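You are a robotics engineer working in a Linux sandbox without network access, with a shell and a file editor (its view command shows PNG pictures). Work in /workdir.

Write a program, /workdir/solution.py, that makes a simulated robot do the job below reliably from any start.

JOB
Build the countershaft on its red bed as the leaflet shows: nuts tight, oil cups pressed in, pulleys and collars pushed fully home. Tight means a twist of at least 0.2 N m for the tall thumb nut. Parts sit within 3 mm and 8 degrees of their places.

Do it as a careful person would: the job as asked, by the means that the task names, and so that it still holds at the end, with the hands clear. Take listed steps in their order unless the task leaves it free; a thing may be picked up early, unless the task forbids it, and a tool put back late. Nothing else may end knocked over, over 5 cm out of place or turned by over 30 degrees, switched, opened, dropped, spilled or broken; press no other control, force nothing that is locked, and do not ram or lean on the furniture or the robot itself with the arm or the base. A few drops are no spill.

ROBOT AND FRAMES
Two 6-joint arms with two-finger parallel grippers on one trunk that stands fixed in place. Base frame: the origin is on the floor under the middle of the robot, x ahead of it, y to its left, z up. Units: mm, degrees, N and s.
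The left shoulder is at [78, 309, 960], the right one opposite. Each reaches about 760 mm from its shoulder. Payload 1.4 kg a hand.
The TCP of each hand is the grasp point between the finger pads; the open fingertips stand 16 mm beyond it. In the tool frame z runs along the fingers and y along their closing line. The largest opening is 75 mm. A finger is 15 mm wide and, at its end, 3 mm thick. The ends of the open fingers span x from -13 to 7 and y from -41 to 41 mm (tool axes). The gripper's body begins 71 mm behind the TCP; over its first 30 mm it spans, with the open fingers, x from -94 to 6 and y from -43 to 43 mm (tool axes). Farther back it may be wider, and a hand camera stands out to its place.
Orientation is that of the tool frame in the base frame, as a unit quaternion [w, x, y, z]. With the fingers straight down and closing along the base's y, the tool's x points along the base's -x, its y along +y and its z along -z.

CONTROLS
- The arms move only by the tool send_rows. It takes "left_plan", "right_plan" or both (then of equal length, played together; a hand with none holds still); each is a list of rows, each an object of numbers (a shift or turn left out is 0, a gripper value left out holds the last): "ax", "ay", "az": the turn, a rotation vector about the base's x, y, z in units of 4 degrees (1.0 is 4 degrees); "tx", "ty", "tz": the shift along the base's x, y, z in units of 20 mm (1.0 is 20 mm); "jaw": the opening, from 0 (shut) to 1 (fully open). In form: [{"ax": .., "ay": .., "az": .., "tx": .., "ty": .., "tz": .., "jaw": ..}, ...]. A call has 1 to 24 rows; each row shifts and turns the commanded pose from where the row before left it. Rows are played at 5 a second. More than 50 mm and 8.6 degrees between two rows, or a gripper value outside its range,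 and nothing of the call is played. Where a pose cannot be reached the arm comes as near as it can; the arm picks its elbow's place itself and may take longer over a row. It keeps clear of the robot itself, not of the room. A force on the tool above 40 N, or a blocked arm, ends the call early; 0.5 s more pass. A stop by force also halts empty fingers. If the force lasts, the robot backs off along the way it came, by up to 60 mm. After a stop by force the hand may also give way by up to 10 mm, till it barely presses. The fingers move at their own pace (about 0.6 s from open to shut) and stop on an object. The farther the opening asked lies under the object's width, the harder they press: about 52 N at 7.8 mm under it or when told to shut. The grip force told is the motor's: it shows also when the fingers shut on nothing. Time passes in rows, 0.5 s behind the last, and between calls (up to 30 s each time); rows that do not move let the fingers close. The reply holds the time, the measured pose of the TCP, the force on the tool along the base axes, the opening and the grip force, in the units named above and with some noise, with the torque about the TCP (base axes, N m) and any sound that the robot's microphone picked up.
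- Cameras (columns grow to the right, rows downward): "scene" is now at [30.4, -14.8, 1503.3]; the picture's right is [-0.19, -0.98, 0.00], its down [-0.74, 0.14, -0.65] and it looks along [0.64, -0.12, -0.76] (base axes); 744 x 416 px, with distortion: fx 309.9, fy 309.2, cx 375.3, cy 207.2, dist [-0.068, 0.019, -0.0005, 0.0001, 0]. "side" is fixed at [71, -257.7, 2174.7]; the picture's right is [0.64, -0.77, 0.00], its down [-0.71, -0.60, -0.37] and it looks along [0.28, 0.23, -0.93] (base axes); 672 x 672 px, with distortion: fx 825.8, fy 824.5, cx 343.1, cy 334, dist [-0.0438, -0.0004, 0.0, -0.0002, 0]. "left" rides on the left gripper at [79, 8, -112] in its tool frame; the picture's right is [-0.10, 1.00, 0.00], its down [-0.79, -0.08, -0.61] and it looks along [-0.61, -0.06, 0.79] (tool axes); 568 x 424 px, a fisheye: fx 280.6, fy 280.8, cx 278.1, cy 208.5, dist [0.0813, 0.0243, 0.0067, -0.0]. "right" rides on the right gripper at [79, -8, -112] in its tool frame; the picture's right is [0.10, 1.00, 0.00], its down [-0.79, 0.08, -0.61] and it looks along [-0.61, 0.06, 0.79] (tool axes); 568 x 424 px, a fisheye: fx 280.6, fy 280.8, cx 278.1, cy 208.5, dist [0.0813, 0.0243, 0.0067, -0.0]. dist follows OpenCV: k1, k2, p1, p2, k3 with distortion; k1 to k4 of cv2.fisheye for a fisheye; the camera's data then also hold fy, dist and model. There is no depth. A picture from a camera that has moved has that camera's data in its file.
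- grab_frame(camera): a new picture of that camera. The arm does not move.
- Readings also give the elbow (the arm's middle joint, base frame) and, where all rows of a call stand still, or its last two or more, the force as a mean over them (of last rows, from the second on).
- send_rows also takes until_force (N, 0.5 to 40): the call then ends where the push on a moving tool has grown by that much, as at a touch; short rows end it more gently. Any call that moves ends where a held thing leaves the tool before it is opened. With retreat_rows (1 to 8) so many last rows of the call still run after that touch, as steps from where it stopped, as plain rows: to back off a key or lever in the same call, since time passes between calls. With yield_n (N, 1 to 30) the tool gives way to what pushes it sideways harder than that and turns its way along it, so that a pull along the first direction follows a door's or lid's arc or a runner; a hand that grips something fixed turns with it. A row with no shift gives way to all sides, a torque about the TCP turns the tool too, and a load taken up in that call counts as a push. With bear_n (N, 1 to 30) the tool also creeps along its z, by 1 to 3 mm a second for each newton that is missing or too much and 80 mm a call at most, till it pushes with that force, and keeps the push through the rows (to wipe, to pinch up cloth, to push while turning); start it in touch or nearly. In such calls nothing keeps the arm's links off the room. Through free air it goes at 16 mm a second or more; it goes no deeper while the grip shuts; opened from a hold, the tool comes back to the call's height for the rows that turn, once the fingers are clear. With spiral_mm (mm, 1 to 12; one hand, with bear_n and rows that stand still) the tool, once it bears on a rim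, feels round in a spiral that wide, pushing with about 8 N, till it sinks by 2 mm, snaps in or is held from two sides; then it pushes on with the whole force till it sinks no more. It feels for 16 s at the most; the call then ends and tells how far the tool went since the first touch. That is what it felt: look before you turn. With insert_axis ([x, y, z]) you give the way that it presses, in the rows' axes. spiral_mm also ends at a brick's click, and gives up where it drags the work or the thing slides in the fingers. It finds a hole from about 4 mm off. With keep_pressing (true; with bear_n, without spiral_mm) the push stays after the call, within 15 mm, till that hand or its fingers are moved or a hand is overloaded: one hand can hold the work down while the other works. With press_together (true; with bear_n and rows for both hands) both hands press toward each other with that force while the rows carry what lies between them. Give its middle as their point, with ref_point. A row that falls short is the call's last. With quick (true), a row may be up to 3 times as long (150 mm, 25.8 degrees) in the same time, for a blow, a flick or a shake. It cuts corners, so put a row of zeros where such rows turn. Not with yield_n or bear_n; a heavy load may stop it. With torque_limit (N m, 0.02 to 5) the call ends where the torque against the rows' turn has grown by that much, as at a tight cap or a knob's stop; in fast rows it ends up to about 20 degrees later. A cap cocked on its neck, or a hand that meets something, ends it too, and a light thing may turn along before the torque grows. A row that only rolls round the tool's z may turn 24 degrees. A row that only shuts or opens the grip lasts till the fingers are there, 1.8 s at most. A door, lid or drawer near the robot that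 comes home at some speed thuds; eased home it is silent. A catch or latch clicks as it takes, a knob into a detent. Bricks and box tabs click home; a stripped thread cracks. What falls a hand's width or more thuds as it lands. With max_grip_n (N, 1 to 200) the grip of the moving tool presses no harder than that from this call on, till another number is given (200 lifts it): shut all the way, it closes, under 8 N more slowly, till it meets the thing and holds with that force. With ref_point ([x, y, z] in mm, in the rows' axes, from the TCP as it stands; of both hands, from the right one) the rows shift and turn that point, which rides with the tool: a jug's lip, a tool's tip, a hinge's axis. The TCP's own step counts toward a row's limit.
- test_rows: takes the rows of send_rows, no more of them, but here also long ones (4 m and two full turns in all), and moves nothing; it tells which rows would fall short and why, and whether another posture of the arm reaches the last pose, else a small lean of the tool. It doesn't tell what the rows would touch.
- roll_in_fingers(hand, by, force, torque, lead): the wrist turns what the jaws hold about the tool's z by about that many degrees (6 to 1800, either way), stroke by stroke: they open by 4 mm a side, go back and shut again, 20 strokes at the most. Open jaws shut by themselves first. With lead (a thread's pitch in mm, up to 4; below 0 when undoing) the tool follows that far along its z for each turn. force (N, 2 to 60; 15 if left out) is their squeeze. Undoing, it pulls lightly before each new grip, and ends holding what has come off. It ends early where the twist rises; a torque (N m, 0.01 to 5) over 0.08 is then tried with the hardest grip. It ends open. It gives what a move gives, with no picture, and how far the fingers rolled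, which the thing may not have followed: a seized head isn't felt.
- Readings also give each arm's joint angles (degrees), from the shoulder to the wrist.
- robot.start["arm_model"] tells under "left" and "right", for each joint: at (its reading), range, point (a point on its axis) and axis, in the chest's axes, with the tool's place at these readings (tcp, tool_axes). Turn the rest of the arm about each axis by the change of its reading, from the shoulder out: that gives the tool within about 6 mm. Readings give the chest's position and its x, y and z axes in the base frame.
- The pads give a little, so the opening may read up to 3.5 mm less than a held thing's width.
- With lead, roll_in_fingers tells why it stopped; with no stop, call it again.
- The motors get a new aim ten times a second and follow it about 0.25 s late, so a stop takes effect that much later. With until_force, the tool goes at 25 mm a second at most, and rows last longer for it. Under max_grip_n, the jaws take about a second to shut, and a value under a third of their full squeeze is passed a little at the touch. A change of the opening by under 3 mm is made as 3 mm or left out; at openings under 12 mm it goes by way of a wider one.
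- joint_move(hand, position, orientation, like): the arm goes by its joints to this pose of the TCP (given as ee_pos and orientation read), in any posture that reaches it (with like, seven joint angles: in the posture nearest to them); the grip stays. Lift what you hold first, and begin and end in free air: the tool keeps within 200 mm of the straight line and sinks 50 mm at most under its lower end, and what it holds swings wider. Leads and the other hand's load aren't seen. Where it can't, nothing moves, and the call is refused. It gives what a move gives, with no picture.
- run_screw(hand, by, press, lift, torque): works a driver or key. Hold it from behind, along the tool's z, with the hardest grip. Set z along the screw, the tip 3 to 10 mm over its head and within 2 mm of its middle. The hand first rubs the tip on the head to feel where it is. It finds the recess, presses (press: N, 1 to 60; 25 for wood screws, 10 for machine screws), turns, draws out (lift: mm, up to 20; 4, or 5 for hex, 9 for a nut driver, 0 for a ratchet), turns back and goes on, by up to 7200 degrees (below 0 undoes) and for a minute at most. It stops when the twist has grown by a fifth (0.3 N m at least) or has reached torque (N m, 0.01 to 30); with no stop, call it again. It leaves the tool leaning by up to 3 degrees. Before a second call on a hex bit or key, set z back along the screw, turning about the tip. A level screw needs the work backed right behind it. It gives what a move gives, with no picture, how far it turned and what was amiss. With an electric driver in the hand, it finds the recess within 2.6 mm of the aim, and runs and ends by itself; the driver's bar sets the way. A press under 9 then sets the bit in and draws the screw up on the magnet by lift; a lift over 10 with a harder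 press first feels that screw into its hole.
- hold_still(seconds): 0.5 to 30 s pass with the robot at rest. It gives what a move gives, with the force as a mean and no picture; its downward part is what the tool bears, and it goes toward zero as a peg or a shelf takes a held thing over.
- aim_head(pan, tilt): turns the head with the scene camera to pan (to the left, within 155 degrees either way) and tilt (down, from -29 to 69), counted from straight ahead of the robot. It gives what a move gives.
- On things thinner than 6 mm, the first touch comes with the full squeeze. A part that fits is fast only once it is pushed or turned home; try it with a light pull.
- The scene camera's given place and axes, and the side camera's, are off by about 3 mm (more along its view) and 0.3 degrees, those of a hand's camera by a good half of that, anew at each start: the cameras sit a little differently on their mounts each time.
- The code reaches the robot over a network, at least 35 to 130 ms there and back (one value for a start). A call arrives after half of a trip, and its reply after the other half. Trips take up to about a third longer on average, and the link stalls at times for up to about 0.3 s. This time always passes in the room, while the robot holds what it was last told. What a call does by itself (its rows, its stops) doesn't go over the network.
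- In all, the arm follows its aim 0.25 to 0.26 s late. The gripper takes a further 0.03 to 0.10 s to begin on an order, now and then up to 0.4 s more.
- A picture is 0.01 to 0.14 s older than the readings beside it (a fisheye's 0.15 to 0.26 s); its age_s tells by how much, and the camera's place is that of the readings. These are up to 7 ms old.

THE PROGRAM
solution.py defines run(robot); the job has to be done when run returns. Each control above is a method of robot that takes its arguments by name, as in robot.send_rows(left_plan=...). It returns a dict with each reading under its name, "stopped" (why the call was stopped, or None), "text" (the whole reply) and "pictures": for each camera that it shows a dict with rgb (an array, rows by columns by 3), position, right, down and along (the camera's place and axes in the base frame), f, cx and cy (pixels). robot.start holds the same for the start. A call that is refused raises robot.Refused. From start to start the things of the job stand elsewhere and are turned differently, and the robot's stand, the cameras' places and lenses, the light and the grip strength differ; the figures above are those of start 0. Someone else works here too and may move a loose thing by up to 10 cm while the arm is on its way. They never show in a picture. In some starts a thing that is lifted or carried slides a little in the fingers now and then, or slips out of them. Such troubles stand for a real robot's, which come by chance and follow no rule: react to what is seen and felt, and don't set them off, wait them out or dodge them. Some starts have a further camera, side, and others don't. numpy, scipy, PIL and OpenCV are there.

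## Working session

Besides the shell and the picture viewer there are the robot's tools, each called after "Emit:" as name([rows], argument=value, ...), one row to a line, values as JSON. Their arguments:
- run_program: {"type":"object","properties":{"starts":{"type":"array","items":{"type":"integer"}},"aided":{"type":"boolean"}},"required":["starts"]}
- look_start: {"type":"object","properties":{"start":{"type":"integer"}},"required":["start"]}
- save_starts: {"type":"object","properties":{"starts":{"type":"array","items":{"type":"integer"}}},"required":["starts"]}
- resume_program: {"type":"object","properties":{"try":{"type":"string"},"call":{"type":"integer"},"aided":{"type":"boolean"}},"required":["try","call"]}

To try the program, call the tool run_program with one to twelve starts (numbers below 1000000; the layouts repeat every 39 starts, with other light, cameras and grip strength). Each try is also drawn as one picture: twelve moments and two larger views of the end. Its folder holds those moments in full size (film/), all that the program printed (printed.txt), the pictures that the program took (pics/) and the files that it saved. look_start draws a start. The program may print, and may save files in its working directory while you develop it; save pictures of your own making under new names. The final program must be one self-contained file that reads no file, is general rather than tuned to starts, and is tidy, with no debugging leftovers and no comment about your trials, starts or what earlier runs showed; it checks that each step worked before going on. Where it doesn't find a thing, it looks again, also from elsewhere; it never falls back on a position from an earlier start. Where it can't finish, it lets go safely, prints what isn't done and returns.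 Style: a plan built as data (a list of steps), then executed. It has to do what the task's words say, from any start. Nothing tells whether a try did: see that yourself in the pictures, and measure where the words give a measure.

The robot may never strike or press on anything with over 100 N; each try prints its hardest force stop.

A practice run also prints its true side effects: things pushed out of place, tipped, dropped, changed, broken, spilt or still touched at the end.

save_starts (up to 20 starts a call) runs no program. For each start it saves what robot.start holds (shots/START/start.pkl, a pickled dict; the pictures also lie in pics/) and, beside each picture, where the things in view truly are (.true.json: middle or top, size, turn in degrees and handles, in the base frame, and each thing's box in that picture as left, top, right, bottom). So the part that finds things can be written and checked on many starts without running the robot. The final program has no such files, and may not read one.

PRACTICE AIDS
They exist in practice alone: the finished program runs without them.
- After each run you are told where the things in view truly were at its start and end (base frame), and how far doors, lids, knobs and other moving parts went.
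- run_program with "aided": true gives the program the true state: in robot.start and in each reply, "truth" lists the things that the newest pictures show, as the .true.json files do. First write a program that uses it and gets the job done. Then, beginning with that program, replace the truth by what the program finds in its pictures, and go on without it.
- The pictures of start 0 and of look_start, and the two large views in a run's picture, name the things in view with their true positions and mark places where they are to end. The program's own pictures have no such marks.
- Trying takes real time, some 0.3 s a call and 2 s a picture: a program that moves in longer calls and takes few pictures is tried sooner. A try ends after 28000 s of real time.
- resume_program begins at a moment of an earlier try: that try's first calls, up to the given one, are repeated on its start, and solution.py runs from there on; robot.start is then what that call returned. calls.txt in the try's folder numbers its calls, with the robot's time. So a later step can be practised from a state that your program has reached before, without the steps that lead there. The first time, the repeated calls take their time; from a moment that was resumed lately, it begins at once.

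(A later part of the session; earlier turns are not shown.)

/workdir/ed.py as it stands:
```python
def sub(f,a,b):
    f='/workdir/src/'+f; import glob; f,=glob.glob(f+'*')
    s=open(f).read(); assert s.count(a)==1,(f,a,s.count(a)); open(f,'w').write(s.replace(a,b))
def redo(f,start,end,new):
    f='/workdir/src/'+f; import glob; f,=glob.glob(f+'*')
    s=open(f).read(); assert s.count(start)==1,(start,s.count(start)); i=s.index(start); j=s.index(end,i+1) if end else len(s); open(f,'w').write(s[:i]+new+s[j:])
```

```bash
cd /workdir && cat final.sh && cat mk.sh && cat src/i_steps.py
```

```text
#!/bin/bash
cd /workdir; cat src/[a-x]_*.py | grep -v '#D$' > solution.py; python3 -m py_compile solution.py; wc -l solution.py
#!/bin/bash
cd /workdir; cat src/[a-x]_*.py dev.py xc.py $1 > solution.py; python3 -m py_compile solution.py


# ---------------------------------------------------------------- the ways to put a part in its place

CLEAR = .52  # the match of a part that is clearly seen
PITCH, FIRST_TURN = 1.25, 36
SNUG, FIRM = .12, .26  # N m: the twist of a nut that is down and of a tight one, with the arm's own friction on top


class Seat:
    """The place of a step's part. It follows the part that it is on."""

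    def __init__(self, bench, step):
        self.base, self.step = bench.placed[step.base], step

    def at(self, out=0.):
        return self.base.T @ pose(out * self.step.out) @ self.step.at

    @property
    def way(self):
        return -self.base.T[:3, :3] @ self.step.out

    @property
    def outward(self):
        """The way along the shaft from its middle to this seat."""
        return np.sign(self.step.at[1, 3]) * self.base.T[:3, 1]

    def offset(self, T):
        """How far out of the seat a pose is, and its shift across the way in."""
        miss = T[:3, 3] - self.at()[:3, 3]
        return -miss @ self.way, miss - (miss @ self.way) * self.way

    def moves(self):
        """Where else the hand has to bring the part, from where it lets go of it."""
        end = self.at(self.step.rest)
        return [T @ inv(end) for T in (self.at(self.step.rim + 20), end @ turn(z=-FIRST_TURN * (self.step.kind == 'nut')))]


def sight(bench, seat, thing, expected=0., right=lambda T: True):
    """The best fit for a part on the way into its seat. If it is not clearly seen or does not seem right, it is
    looked at from elsewhere too."""
    arm, point = bench.busy, seat.at(expected)[:3, 3]
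    close = bool(arm) and norm(arm.tool[:3, 3] - point) < 75 and arm.opening > 15
    leans = (0, -8, 8, -16, 16) if thing.kind == 'lower shell' else [0]
    shifts, sightings = range(-15, 16) if seat.step.finish is check_seated else [0], []
    for view in (None, (160, 25, 0), (170, 35, -35))[not close:]:
        picture = survey(bench, point, *view) if view else bench.look(arm)
        guesses = [Thing(thing.kind, seat.at(out) @ turn(y=lean)) for out in (expected, *np.arange(0, seat.step.rim + 2)) for lean in leans]
        for guess in guesses:
            guess.loosen((.4, .8, .6, 1, 2, 1), guess.T)
        blockers = bench.blockers(picture, thing)
        there = refine(guesses[0], [(picture, blockers)])
        other = seek(picture, guesses, grid([0], shifts, [0], [0], [0], [0]), blockers)[0]
        sightings.append(other if other.match > there.match + .03 else there)
        print('  gauge', thing.kind, round(there.match, 2), round(other.match, 2), untwist(inv(seat.at()) @ sightings[-1].T))  #D
        if sightings[-1].match > CLEAR and right(sightings[-1].T):
            return sightings[-1]
    return max(sightings, key=lambda t: t.match)


def gauge(bench, seat, expected=0., right=lambda T: True):
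    """Looks at a part that was put on its seat, and tells how far out of it it stands."""
    thing = bench.placed[seat.step.name]
    best = sight(bench, seat, thing, expected, right)
    if best.match < .42:
        bench.lose(thing)
        raise Trouble(f'the {thing.kind} is not in its place')
    thing.T = best.T
    thing.loosen(.1)
    return seat.offset(thing.T)[0]


def recover(bench, seat):
    """Looks for what is missing or in doubt. A part that got lost near its seat may have stayed on it."""
    kind = seat.step.kind
    if missing(bench)[kind] and (bench.doubtful is None or norm(bench.doubtful[:2] - seat.at()[:2, 3]) < 90):
        thing = sight(bench, seat, Thing(kind, seat.at()))
        if thing.match > CLEAR:
            thing.loosen(.1)
            bench.things.append(thing)
            bench.placed[seat.step.name] = thing
    search(bench)


def sink(arm, seat):
    """Lowers the held part, which is past its seat's rim, till it bears."""
    out = seat.offset(arm.carried)[0]
    if out > 2:
        arm.move(shift(z=-out) @ arm.tool, pace=6, free=False)
    arm.press(-6 * UP, arm.carried[:3, 3], start=arm.eased)
    print('  laid', untwist(inv(seat.at()) @ arm.carried))  #D


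def lay(bench, arm, seat):
    """Lays a lower shell, the shaft or a cap in its seat."""
    peck(bench, arm, seat)
    sink(arm, seat)
    let_go(bench, arm, 12)
    withdraw(arm)


def lay_upper_shell(bench, arm, seat):
    """Lays a shell on the shaft, clear of its shoulder, and shoves it to the middle with the outer finger."""
    peck(bench, arm, seat, 1.5 * seat.outward)
    sink(arm, seat)
    let_go(bench, arm, 12)
    inward = pose(-2 * seat.outward) @ seat.at(.5) @ inv(arm.grip)
    if seat.offset(arm.carried)[1] @ seat.outward > 3.5:  # the inner finger has opened against the shoulder
        arm.move(shift(z=6) @ arm.tool, shift(z=6) @ inward, pace=6, free=False)
    arm.reach(inward, (0, 0, TIP), 1.3, 1.3)
    arm.send([arm.eased] * 3)
    bench.look(arm)
    print('  shove', untwist(inv(seat.at()) @ arm.carried))  #D
    arm.jaws(arm.width + 2 * abs(seat.offset(arm.carried)[1] @ seat.outward) + .5)
    print('  shoved', untwist(inv(seat.at()) @ arm.carried), arm.opening)  #D
    arm.jaws(arm.width + 14)
    withdraw(arm)


def check_seated(bench, seat):
    def seated(T):
        miss = untwist(inv(seat.at()) @ T)
        return norm(miss[:3] * (1, 1 + ('shell' in thing.kind), 1)) < 2.4 and norm(miss[3:]) < 10

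    thing = bench.placed[seat.step.name]
    gauge(bench, seat, right=seated)
    if not seated(thing.T):
        bench.unseat(thing)
        raise Trouble(f'the {thing.kind} is not seated')


def swing(arm, centre, hold, first, last, opening=None):
    """Sets the fingers, and takes the hand round the upright axis of a pose, from one angle to another."""
    angles = np.linspace(first, last, 2 + int(abs(first - last) / 7.6))
    orders = arm.lead(arm.trace(centre @ turn(z=a) @ hold for a in angles))
    arm.send([arm.eased] * 2 * (opening is not None) + orders, [None, opening])


def straddle(arm, goal, fix):
    """Comes down round a nut's head, anew if the arm stops too far off. Corrects the aim's fix; gives the height missed."""
    for attempt in range(8):
        if attempt:
            arm.move(shift(z=12) @ goal, pace=12, free=False)
        arm.move(pose(fix) @ goal, pace=6, free=False)
        miss = gap(goal, arm.tool)[:3]
        print('    straddle', miss, fix)  #D
        fix -= .4 * miss.clip(-5, 5)
        if np.abs(miss).max() < 2.5 + .2 * attempt:
            return miss[2]
    raise Trouble('the fingers do not come round the nut')


def start_thread(bench, arm, seat):
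    """Sets a nut on its stud and gives it a first turn."""
    peck(bench, arm, seat)
    arm.load, end = -4., seat.at(seat.step.rest)
    arm.move(*(end @ turn(z=-a) @ inv(arm.grip) for a in np.linspace(0, FIRST_TURN, 5)[1:]), pace=45, free=False)
    let_go(bench, arm)
    bench.placed[seat.step.name].T = seat.at(seat.step.rest - .3)
    withdraw(arm)


def widest_sweep(bench, seat):
    """The hand and the hold on a nut's head that can swing farthest round it, and the ends of that swing."""
    angles, sweeps = np.arange(-120, 121, 6), []
    for arm, tilt in itertools.product(bench.arms.values(), range(20, 63, 3)):
        hold = pinch((3, 0, 17.3 + tilt / 8), aim(tilt))
        scores = rate(bench, arm, seat.at() @ about('z', angles) @ hold, 36, 1.5, [shift(z=30)], bench.placed[seat.step.name])
        runs, count = ndimage.label(scores > -2.5)
        for run in range(1, count + 1):
            low, high = angles[runs == run][[0, -1]]
            middle, half = (low + high) / 2, min((high - low) / 2, 60)
            if half >= 12:
                sweeps.append((2 * half - tilt + 25 * (arm is bench.busy), arm, hold, middle + half, middle - half))
    if not sweeps:
        raise Trouble('there is no room to turn the nut')
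    return max(sweeps, key=lambda sweep: sweep[0])[1:]


def tighten(bench, seat):
    """Turns a nut down stroke by stroke, and on until it resists so that it slips in the hardest grip."""
    nut, rest = bench.placed[seat.step.name], seat.step.rest
    arm, hold, first, last = widest_sweep(bench, seat)
    print('  sweep', arm.hand, np.degrees(np.arccos(-hold[2, 2])).round(), first, last)  #D
    out, lead, fix, firm = seat.offset(nut.T)[0], PITCH * (first - last) / 360, np.zeros(3), 0
    travel(bench, arm, seat.at(out + 12) @ turn(z=first) @ hold, 36)
    for _ in range(16 + int(2 / lead)):
        out = gauge(bench, seat, out)
        if out > rest + 2.5:
            bench.unseat(nut)
            raise Trouble('the nut is not on its stud')
        strokes = int(min(out - .3, 2) / lead)
        for _ in range(max(strokes, 1)):
            level = max(out - 2, 0)
            level += straddle(arm, seat.at(level) @ turn(z=first) @ hold, fix)
            arm.load, snug = -2. * (out > rest - 1.5), 0
            for a, b in itertools.pairwise(np.linspace(first, last, 2 + int((first - last) / 13) * (strokes < 1))):
                swing(arm, seat.at(level), hold, a, b, 0 if a == first else None)
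                torque = arm.reply[arm.hand + '_torque'][2] * (strokes < 1)
                snug, firm = snug + (torque > SNUG or snug > 0), firm + (torque > FIRM)
                print('   twist', arm.reply[arm.hand + '_torque'], arm.opening)  #D
                if snug == 3:  # in a longer slip the fingers would wander off the head
                    break
            out, arm.load = max(out - lead, 0), 0.
            swing(arm, seat.at(level + 12), hold, b, first, 36)
        nut.T = seat.at(out)
        if firm >= 3:
            break
    withdraw(arm)
    if gauge(bench, seat) > 1 or firm < 3:
        raise Trouble('the nut is not tight')


def pokes(kind):
    """The opening, and poses in a part's frame with their costs, that put the fingertips on its outer face."""
    radius, face, top = SHAPES[kind].corners.max(0)
    if kind == 'oil cup':
        return 0, [(tilt / 10, shift(z=top) @ aim(tilt, yaw) @ shift(-6.5, 0, -TIP)) for tilt, yaw in grid(range(10, 61, 5), range(-60, 61, 15))]
    leans = [(lean, 180, 6.5) for lean in (10, 20, 30, 40)] + [(lean, 0, -6.5) for lean in (50, 60)]
    return min(radius + 7.5, 30), [(abs(round_) / 20 + (lean == 10), shift(y=face) @ turn(y=round_) @ aim(lean, -90, roll) @ shift(-edge, 0, -TIP))
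                                   for round_ in range(-90, 91, 10) for lean, roll, edge in leans]


def push(bench, seat, out, force):
    """Pushes a part home with the fingertips."""
    thing, way, arms = bench.placed[seat.step.name], seat.way, list(bench.arms.values())
    opening, options = pokes(thing.kind)
    costs, poses = map(np.array, zip(*options))
    scores = np.array([rate(bench, arm, seat.at() @ poses, opening, 1, [pose(-(out + 10) * way)], thing) - costs for arm in arms])
    if scores.max() == NEVER:
        raise Trouble(f'no hand can push the {thing.kind}')
    arm, poke = arms[scores.max(1).argmax()], poses[scores.max(0).argmax()]
    print('  push', arm.hand, scores.max().round(1), (seat.at() @ poke)[:3, :3].T.ravel(), out)  #D
    travel(bench, arm, seat.at(out + 10) @ poke @ shift(z=-30), opening)
    bench.look(arm)
    arm.move(seat.at(out + 10) @ poke, pace=12, free=False)
    arm.reach(seat.at(out + 4) @ poke, (0, 0, TIP), upright=1.5)
    arm.move(seat.at() @ poke, pace=8, free=False)
    arm.press(force * way, apply(arm.tool, (0, 0, TIP)))
    print('  pushed', untwist(inv(seat.at()) @ arm.tool @ inv(poke)), arm.reply[arm.hand + '_force'])  #D
    arm.send([(arm.order + arm.q) / 2, arm.q])
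    thing.T, clear = seat.at(), pose(-8 * way) @ arm.tool
    arm.move(clear, clear @ shift(z=-30), pace=12, free=False)
    survey(bench, thing.middle, 160, 25, arm=arm)


def set_cup(bench, arm, seat):
    """Sets an oil cup in its hole and presses till it snaps in."""
    peck(bench, arm, seat, force=2)
    start = arm.eased
    for force in (10, 15, 20, 25, 29):
        if not bench.heard_snap(seat.at()):
            arm.press(-force * UP, arm.carried[:3, 3], (.85, 1, 1, 1), start)
            print('  press', force, untwist(inv(seat.at()) @ arm.carried), arm.reply[arm.hand + '_force'])  #D
    arm.send([(arm.order + arm.q) / 2, arm.q])
    let_go(bench, arm)
    withdraw(arm)


def check_cup(bench, seat):
    """Presses on the cup's lid unless it was heard to snap in and is seen to be down."""
    out = gauge(bench, seat)
    for force in (25, 30):
        if out > 1.5 or not bench.heard_snap(seat.at()):
            push(bench, seat, max(out, 0), force)
            out = gauge(bench, seat)
    if out > 1.5:
        raise Trouble('the oil cup is not pressed in')


def slide_on(bench, arm, seat):
    """Threads a ring on the shaft and slides it in as far as the fingers have room."""
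    peck(bench, arm, seat, depth=5.2)
    points, berth = hand_points(arm.opening + 7)
    poses = np.array([seat.at(out) @ inv(arm.grip) for out in np.arange(seat.offset(arm.carried)[0], -9, -.5).clip(0)])
    count = np.cumprod(((bench.distance(apply(poses, points)) - berth).min(1) > 1) & (arm.body.ease(poses) > NEVER)).sum()
    if count > 2:
        arm.move(poses[count - 1], pace=8, free=False)
    safe = seat.step.rim - arm.held.shape.corners[:, 1].max() - 4
    for force in (5, 10):
        if seat.offset(arm.carried)[0] > safe:
            arm.press(force * seat.way, arm.carried[:3, 3])
    print('  slid', count / 2, untwist(inv(seat.at(seat.step.rim)) @ arm.carried), arm.order - arm.q)  #D
    if seat.offset(arm.carried)[0] > safe:
        bench.unseat(arm.held)
        arm.move(seat.at(seat.step.rim + 12) @ inv(arm.grip), pace=8, free=False)
        raise Trouble(f'the {arm.held.kind} sticks on the end of the shaft')
    let_go(bench, arm, 7)
    withdraw(arm)


def push_home(bench, seat):
    """Pushes a ring till it is seen to be home and goes no farther. The shaft gives way by its end play."""
    out = gauge(bench, seat, seat.offset(bench.placed[seat.step.name].T)[0])
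    for force in (10, 13, 16, 20):
        seat.base.loosen((.1, 1, .1, .05, 0, .05), seat.base.T)
        push(bench, seat, max(out, 0), force)
        before, out = out, gauge(bench, seat)
        seat.base.loosen(.1)
        if out < -.5 or before - .6 < out < 1.2:
            return
    raise Trouble(f'the {seat.step.kind} is not home')
```

```bash
cd /workdir && cat src/j_plan.py && grep -n "def peck" -A62 src/h_moves.py
```

```text
# ---------------------------------------------------------------- the plan

# A part's seat is the pose `at` in the frame of its base. It comes in from the side `out`, meets the seat's rim
# at `rim`, and the hand has to bring it as near as `rest`. `put` does that; `finish` does the rest and checks it.
Step = collections.namedtuple('Step', 'name kind base at out rim rest put finish')
STACKS = {'left': ('spacer', 'vee pulley', 'collar'), 'right': ('flanged pulley', 'collar')}
TRIES = 8


def bearing_steps(kind, rim, put, axes=LEVEL):
    return [Step(f'{side} {kind}', kind, 'bed', shift(0, s * PEDESTAL, AXIS) @ axes, UP, rim, 0, put, check_seated)
            for side, s in SIDES.items()]


def nut_step(side, row, x):
    at = shift(x, SIDES[side] * PEDESTAL, AXIS + EAR)
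    return Step(f'{side} {row} nut', 'nut', 'bed', at, UP, STUD_TOP - AXIS - EAR, 7.4, start_thread, tighten)


def cup_step(side):
    return Step(f'{side} oil cup', 'oil cup', f'{side} cap', shift(z=CAP_TOP - 7), UP, 7, 0, set_cup, check_cup)


def ring_step(side, kind):
    widths = [round(np.ptp(SHAPES[k].corners[:, 1]) + .3) for k in STACKS[side][:STACKS[side].index(kind) + 1]]
    at = turn(z=90 - 90 * SIDES[side]) @ shift(y=SHOULDER + sum(widths) - widths[-1] / 2)
    rim = SHAFT_END - SHOULDER - sum(widths[:-1])
    return Step(f'{side} {kind}', kind, 'shaft', at, at[:3, 1], rim, rim - 8, slide_on, push_home)


PLAN = [
    *bearing_steps('lower shell', 10.2, lay),
    Step('shaft', 'shaft', 'bed', shift(z=AXIS - .6), UP, 7, 0, lay, check_seated),
    *bearing_steps('upper shell', 6.3, lay_upper_shell, turn(y=180)),
    *bearing_steps('cap', STUD_TOP - AXIS, lay),
    *(nut_step(side, row, x) for side in SIDES for row, x in (('rear', STUD), ('front', -STUD))),
    *(cup_step(side) for side in SIDES),
    ring_step('left', 'spacer'),
    ring_step('left', 'vee pulley'),
    ring_step('right', 'flanged pulley'),
    ring_step('left', 'collar'),
    ring_step('right', 'collar'),
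]


def perform(bench, step, whim):
    seat = Seat(bench, step)
    for _ in range(6):
        if step.name not in bench.placed and (bench.doubtful is not None or not bench.loose(step.kind)):
            recover(bench, seat)
        if step.name in bench.placed:
            return step.finish(bench, seat)
        route = choose_route(bench, seat, whim)
        if route is None:
            rake(bench, min(bench.loose(step.kind), key=lambda t: t.middle[0]), whim)
            continue
        print('==', step.name, route.arm.hand, 'score %.1f' % route.score, route.thing.middle, 'z', (route.start @ route.hold.T)[:3, 2], (seat.at() @ route.hold.T)[:3, 2], 'stop', None if route.stop is None else route.stop[:3, 3], 'c', bench.robot.n, 't', bench.robot.clock)  #D
        take(bench, route)
        if route.stop is None:
            step.put(bench, route.arm, seat)
        else:
            set_down(bench, route.arm, route.stop)
    raise Trouble(f'the {step.kind} does not come to lie so that it can be fitted')


def clear_hand(bench):
    """Gets the hand that is at work empty and clear. A part on its way goes back, or else to a free spot; one that
    is stuck stays where it is."""
    arm, thing = bench.busy, bench.busy.held
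    if thing is None:
        arm.load = 0.
        arm.jaws(arm.opening + 10)
    elif thing in bench.placed.values() and not arm.emptied:
        let_go(bench, arm)
    else:
        if not arm.emptied:
            thing.T, hold = arm.carried, Hold(0, arm.opening, inv(arm.grip))
            back = rate(bench, arm, arm.source[None] @ hold.T, arm.opening + TIGHT, 0)[0] > NEVER and arm.source[2, 3] < BENCH + AXIS - 10
            with contextlib.suppress(Blocked):
                return set_down(bench, arm, arm.source if back else resting_place(bench, arm, thing, hold))
        let_go(bench, arm)
        bench.lose(thing)
    withdraw(arm)


def persist(bench, name, action):
    """Does an action, and after a trouble clears the hand, checks the furniture and tries anew."""
    for attempt in range(TRIES):
        try:
            if attempt and bench.busy:
                clear_hand(bench)
            if attempt:
                follow_furniture(bench)
            action(attempt)
            return True
        except (Trouble, bench.robot.Refused) as trouble:
            print(f'{name}: {trouble}')
            dev_trouble(bench, name, trouble)  #D
    return False


def leave(bench):
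    if bench.busy and (bench.busy.held or bench.busy.opening < OPEN / 2):
        clear_hand(bench)
    park(bench)


def run(robot):
    bench, todo = Bench(robot), list(PLAN)
    if persist(bench, 'taking stock', lambda attempt: take_stock(bench)):
        while todo and persist(bench, todo[0].name, lambda attempt: perform(bench, todo[0], attempt)):
            todo.pop(0)
    persist(bench, 'clearing the hands', lambda attempt: leave(bench))
    print('Not done: ' + ', '.join(step.name for step in todo) if todo else 'The countershaft is built.')
259:def peck(bench, arm, seat, aside=0., depth=3.2, force=3., tries=16):
260-    """Brings the held thing in past its rim by a depth. No joint turns back within a stroke, so strokes repeat well,
261-    and each is corrected by where the last one ended. After misses they spread out round the aim."""
262-    def joints(out, across=0.):
263-        return arm.posture(pose(aside + across) @ seat.at(out) @ inv(arm.grip))
264-
265-    def offset():
266-        out, across = seat.offset(arm.carried)
267-        return out - rim, across - aside
268-
269-    rim, way = seat.step.rim, seat.way
270-    sense = np.where(joints(rim - 3) < joints(rim + 3), -1, 1)
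271-    plane = np.array([unit(np.cross(way, [1, 0, 0])), unit(np.cross(way, np.cross(way, [1, 0, 0])))])
272-    fix, misses = np.zeros(3), 0
273-    if (arm.carried[:3, 3] - seat.base.middle) @ seat.outward < -20:  # what slips out over the bed is hard to get at
274-        travel(bench, arm, arm.body.at(joints(rim + 16, np.array([-130, 0, 0]))))
275-    for attempt in range(tries):
276-        near = joints(rim + 4, fix)
277-        far = near - sense * np.maximum(sense * (near - joints(rim + 16, fix)), .8)
278-        if attempt:
279-            back = shift(*(-way * max(9 - offset()[0], 1))) @ arm.tool
280-            arm.move(back, arm.body.at(far), pace=12, free=False)
281-        else:
282-            travel(bench, arm, arm.body.at(far))
283-        if not attempt or misses % 3 == 2:
284-            bench.look(arm, odds=max(1.45 - .06 * misses, 1.1))
285-            if rate(bench, arm, seat.at(seat.step.rest + 1.5)[None] @ inv(arm.grip), arm.opening, 0)[0] == NEVER:
286-                raise Trouble(f'the {arm.held.kind} has shifted too far in the fingers')
287-        target = .5 * np.sqrt(max(misses - 1, 0)) * np.array([np.cos(2.4 * misses), np.sin(2.4 * misses)]) @ plane
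288-        near = joints(rim + 4, fix + target)
289-        lead = arm.lead([near - sense, near])[0] - near
290-        arm.send([far + (near - far) * share + lead for share in (.25, .5, .7, .85, .95, 1, 1)])
291-        out, across = offset()
292-        print('  air %.1f' % out, across, target)  #D
293-        if norm(across - target) < 1.1 + .1 * attempt:
294-            arm.send([q + lead for q in np.linspace(near, joints(rim + 4 - out - depth / 2, fix + target), 4)[1:]])
295-            start, point = arm.order, arm.carried[:3, 3]
296-            arm.press(force * way, point)
297-            if offset()[0] > -depth - .8:
298-                arm.press(force * way, point, (1.3, 1.6, 2, 2, 1), start)
299-            bench.look(arm)
300-            out, touch = offset()
301-            print('  peck', attempt, round(out, 1), touch, 'part', gap(seat.at(), arm.carried))  #D
302-            if out < -depth:
303-                bench.placed[seat.step.name] = arm.held
304-                return
305-            across, misses = (across + touch) / 2, misses + 1
306-        fix -= .8 * (across - target)
307-    arm.move(shift(*(-12 * way)) @ arm.tool, pace=12, free=False)
308-    raise Trouble(f'the {arm.held.kind} does not go in')
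```

```bash
cd /workdir && grep -n "right collar" runs/052_start61/log.txt | cut -c1-200; awk '/== right collar/{f=1} f' runs/052_start61/log.txt | grep -E "peck|==|right collar|slid" | cut -c1-170 | head -40; grep -n "def press" -A22 src/d_arm.py
```

```text
961:== right collar right score -4.5 [ 606.4  -284.79  767.02] z [ 0.42  0.   -0.91] [ 0.54 -0.18 -0.82] stop None c 1309 t 2500.2
1051:right collar: the collar does not go in
1063:== right collar right score -5.5 [ 606.93 -284.95  770.92] z [ 0.42  0.   -0.91] [ 0.54 -0.18 -0.82] stop None c 1434 t 2686.7
1069:right collar: the fingers missed the collar
1083:== right collar right score -5.1 [ 607.16 -285.65  766.72] z [ 0.42  0.   -0.91] [ 0.53 -0.19 -0.82] stop None c 1457 t 2718.1
== right collar right score -4.5 [ 606.4  -284.79  767.02] z [ 0.42  0.   -0.91] [ 0.54 -0.18 -0.82] stop None c 1309 t 2500.2
  peck 0 -3.1 [ 0.54 -0.18 -0.35] part [ -5.15 -16.74  -0.34   0.21  -0.    -0.22]
  peck 1 -3.2 [ 0.74 -0.25 -0.43] part [ -4.91 -16.71  -0.43  -0.16  -0.1   -0.47]
  peck 2 -3.2 [ 0.76 -0.26 -0.34] part [ -4.89 -16.76  -0.35  -0.31  -0.05  -0.31]
  peck 4 -3.3 [ 0.92 -0.32 -0.49] part [ -4.7  -16.72  -0.5   -0.07  -0.24  -0.36]
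  peck 5 -3.2 [ 0.94 -0.32 -0.49] part [ -4.69 -16.75  -0.5   -0.    -0.02  -0.38]
  peck 6 -3.1 [ 1.34 -0.46 -0.19] part [ -4.3  -16.99  -0.19   0.22  -0.31  -0.24]
  peck 7 -1.0 [-2.35  0.8   0.54] part [ -8.67 -17.72   0.53  -0.32   0.01  -0.37]
  peck 8 -3.1 [ 1.33 -0.45 -0.08] part [ -4.33 -17.02  -0.08  -0.15  -0.1   -0.22]
  peck 9 -3.3 [ 0.96 -0.33 -0.58] part [ -4.61 -16.66  -0.59  -0.05  -0.33  -0.35]
  peck 10 -3.3 [ 0.94 -0.32 -0.57] part [ -4.65 -16.69  -0.58  -0.06  -0.32  -0.41]
  peck 11 -3.3 [ 0.96 -0.33 -0.64] part [ -4.61 -16.67  -0.65   0.15  -0.12  -0.41]
  peck 12 -1.2 [-1.75  0.6  -0.11] part [ -7.99 -17.74  -0.12  -0.46   0.12  -0.39]
  peck 13 -3.3 [ 1.55 -0.53 -0.34] part [ -4.03 -16.9   -0.36  -0.15  -0.16  -0.26]
  peck 14 -3.3 [ 0.98 -0.33 -0.6 ] part [ -4.58 -16.66  -0.62   0.    -0.28  -0.36]
  peck 15 -1.1 [-2.45  0.83  0.16] part [ -8.72 -17.58   0.15  -0.35   0.33  -0.28]
right collar: the collar does not go in
== right collar right score -5.5 [ 606.93 -284.95  770.92] z [ 0.42  0.   -0.91] [ 0.54 -0.18 -0.82] stop None c 1434 t 2686.7
right collar: the fingers missed the collar
== right collar right score -5.1 [ 607.16 -285.65  766.72] z [ 0.42  0.   -0.91] [ 0.53 -0.19 -0.82] stop None c 1457 t 2718.1
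  peck 0 -15.1 [ 1.43 -0.5  -0.98] part [-0.35 -5.65 -0.96  1.87 -1.22  0.49]
  slid 0.0 [ -1.53 -15.14  -0.97  -2.16   0.55   0.51] [ 0.68 -0.25 -0.49 -1.17 -0.87  0.42]
233:    def press(self, force, point, shares=(.25, .5, .75, 1, 1, 1), start=None):
234-        """Pushes with a point of the hand, rising to the force by shares, or as far as the robot will."""
235-        start, push = self.order if start is None else start, self.strain(force, point)
236-        with contextlib.suppress(Blocked):
237-            self.send([start + share * push for share in shares])
```

```bash
cd /workdir && python3 - <<'E'
from ed import *
sub('i', "before - .6 < out < 1.2", "before - .8 < out < 2")
E
./final.sh; grep -n "#D\|dev_\|open(\|pickle\|truth" solution.py | head; grep -n "print(" solution.py; python3 -m pyflakes solution.py 2>/dev/null | head; sed -n 1,30p solution.py
```

```text
2090 solution.py
2074:            print(f'{name}: {trouble}')
2090:    print('Not done: ' + ', '.join(step.name for step in todo) if todo else 'The countershaft is built.')
"""Builds the countershaft on its bed.

Lengths are in mm, angles in degrees, forces in N. A pose is a 4 x 4 matrix. In the frame of the
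bed and of every part, y runs along the shaft and z points up.
"""
import collections
import contextlib
import copy
import functools
import itertools

import cv2
import numpy as np
from scipy import ndimage
from scipy.spatial.transform import Rotation

SIDES = {'left': 1, 'right': -1}
UP = np.array([0., 0, 1])
NEVER = -np.inf


class Trouble(Exception):
    """A step did not come out as it should."""


class Blocked(Trouble):
    """The arm stayed far behind its order."""


# ---------------------------------------------------------------- poses
```

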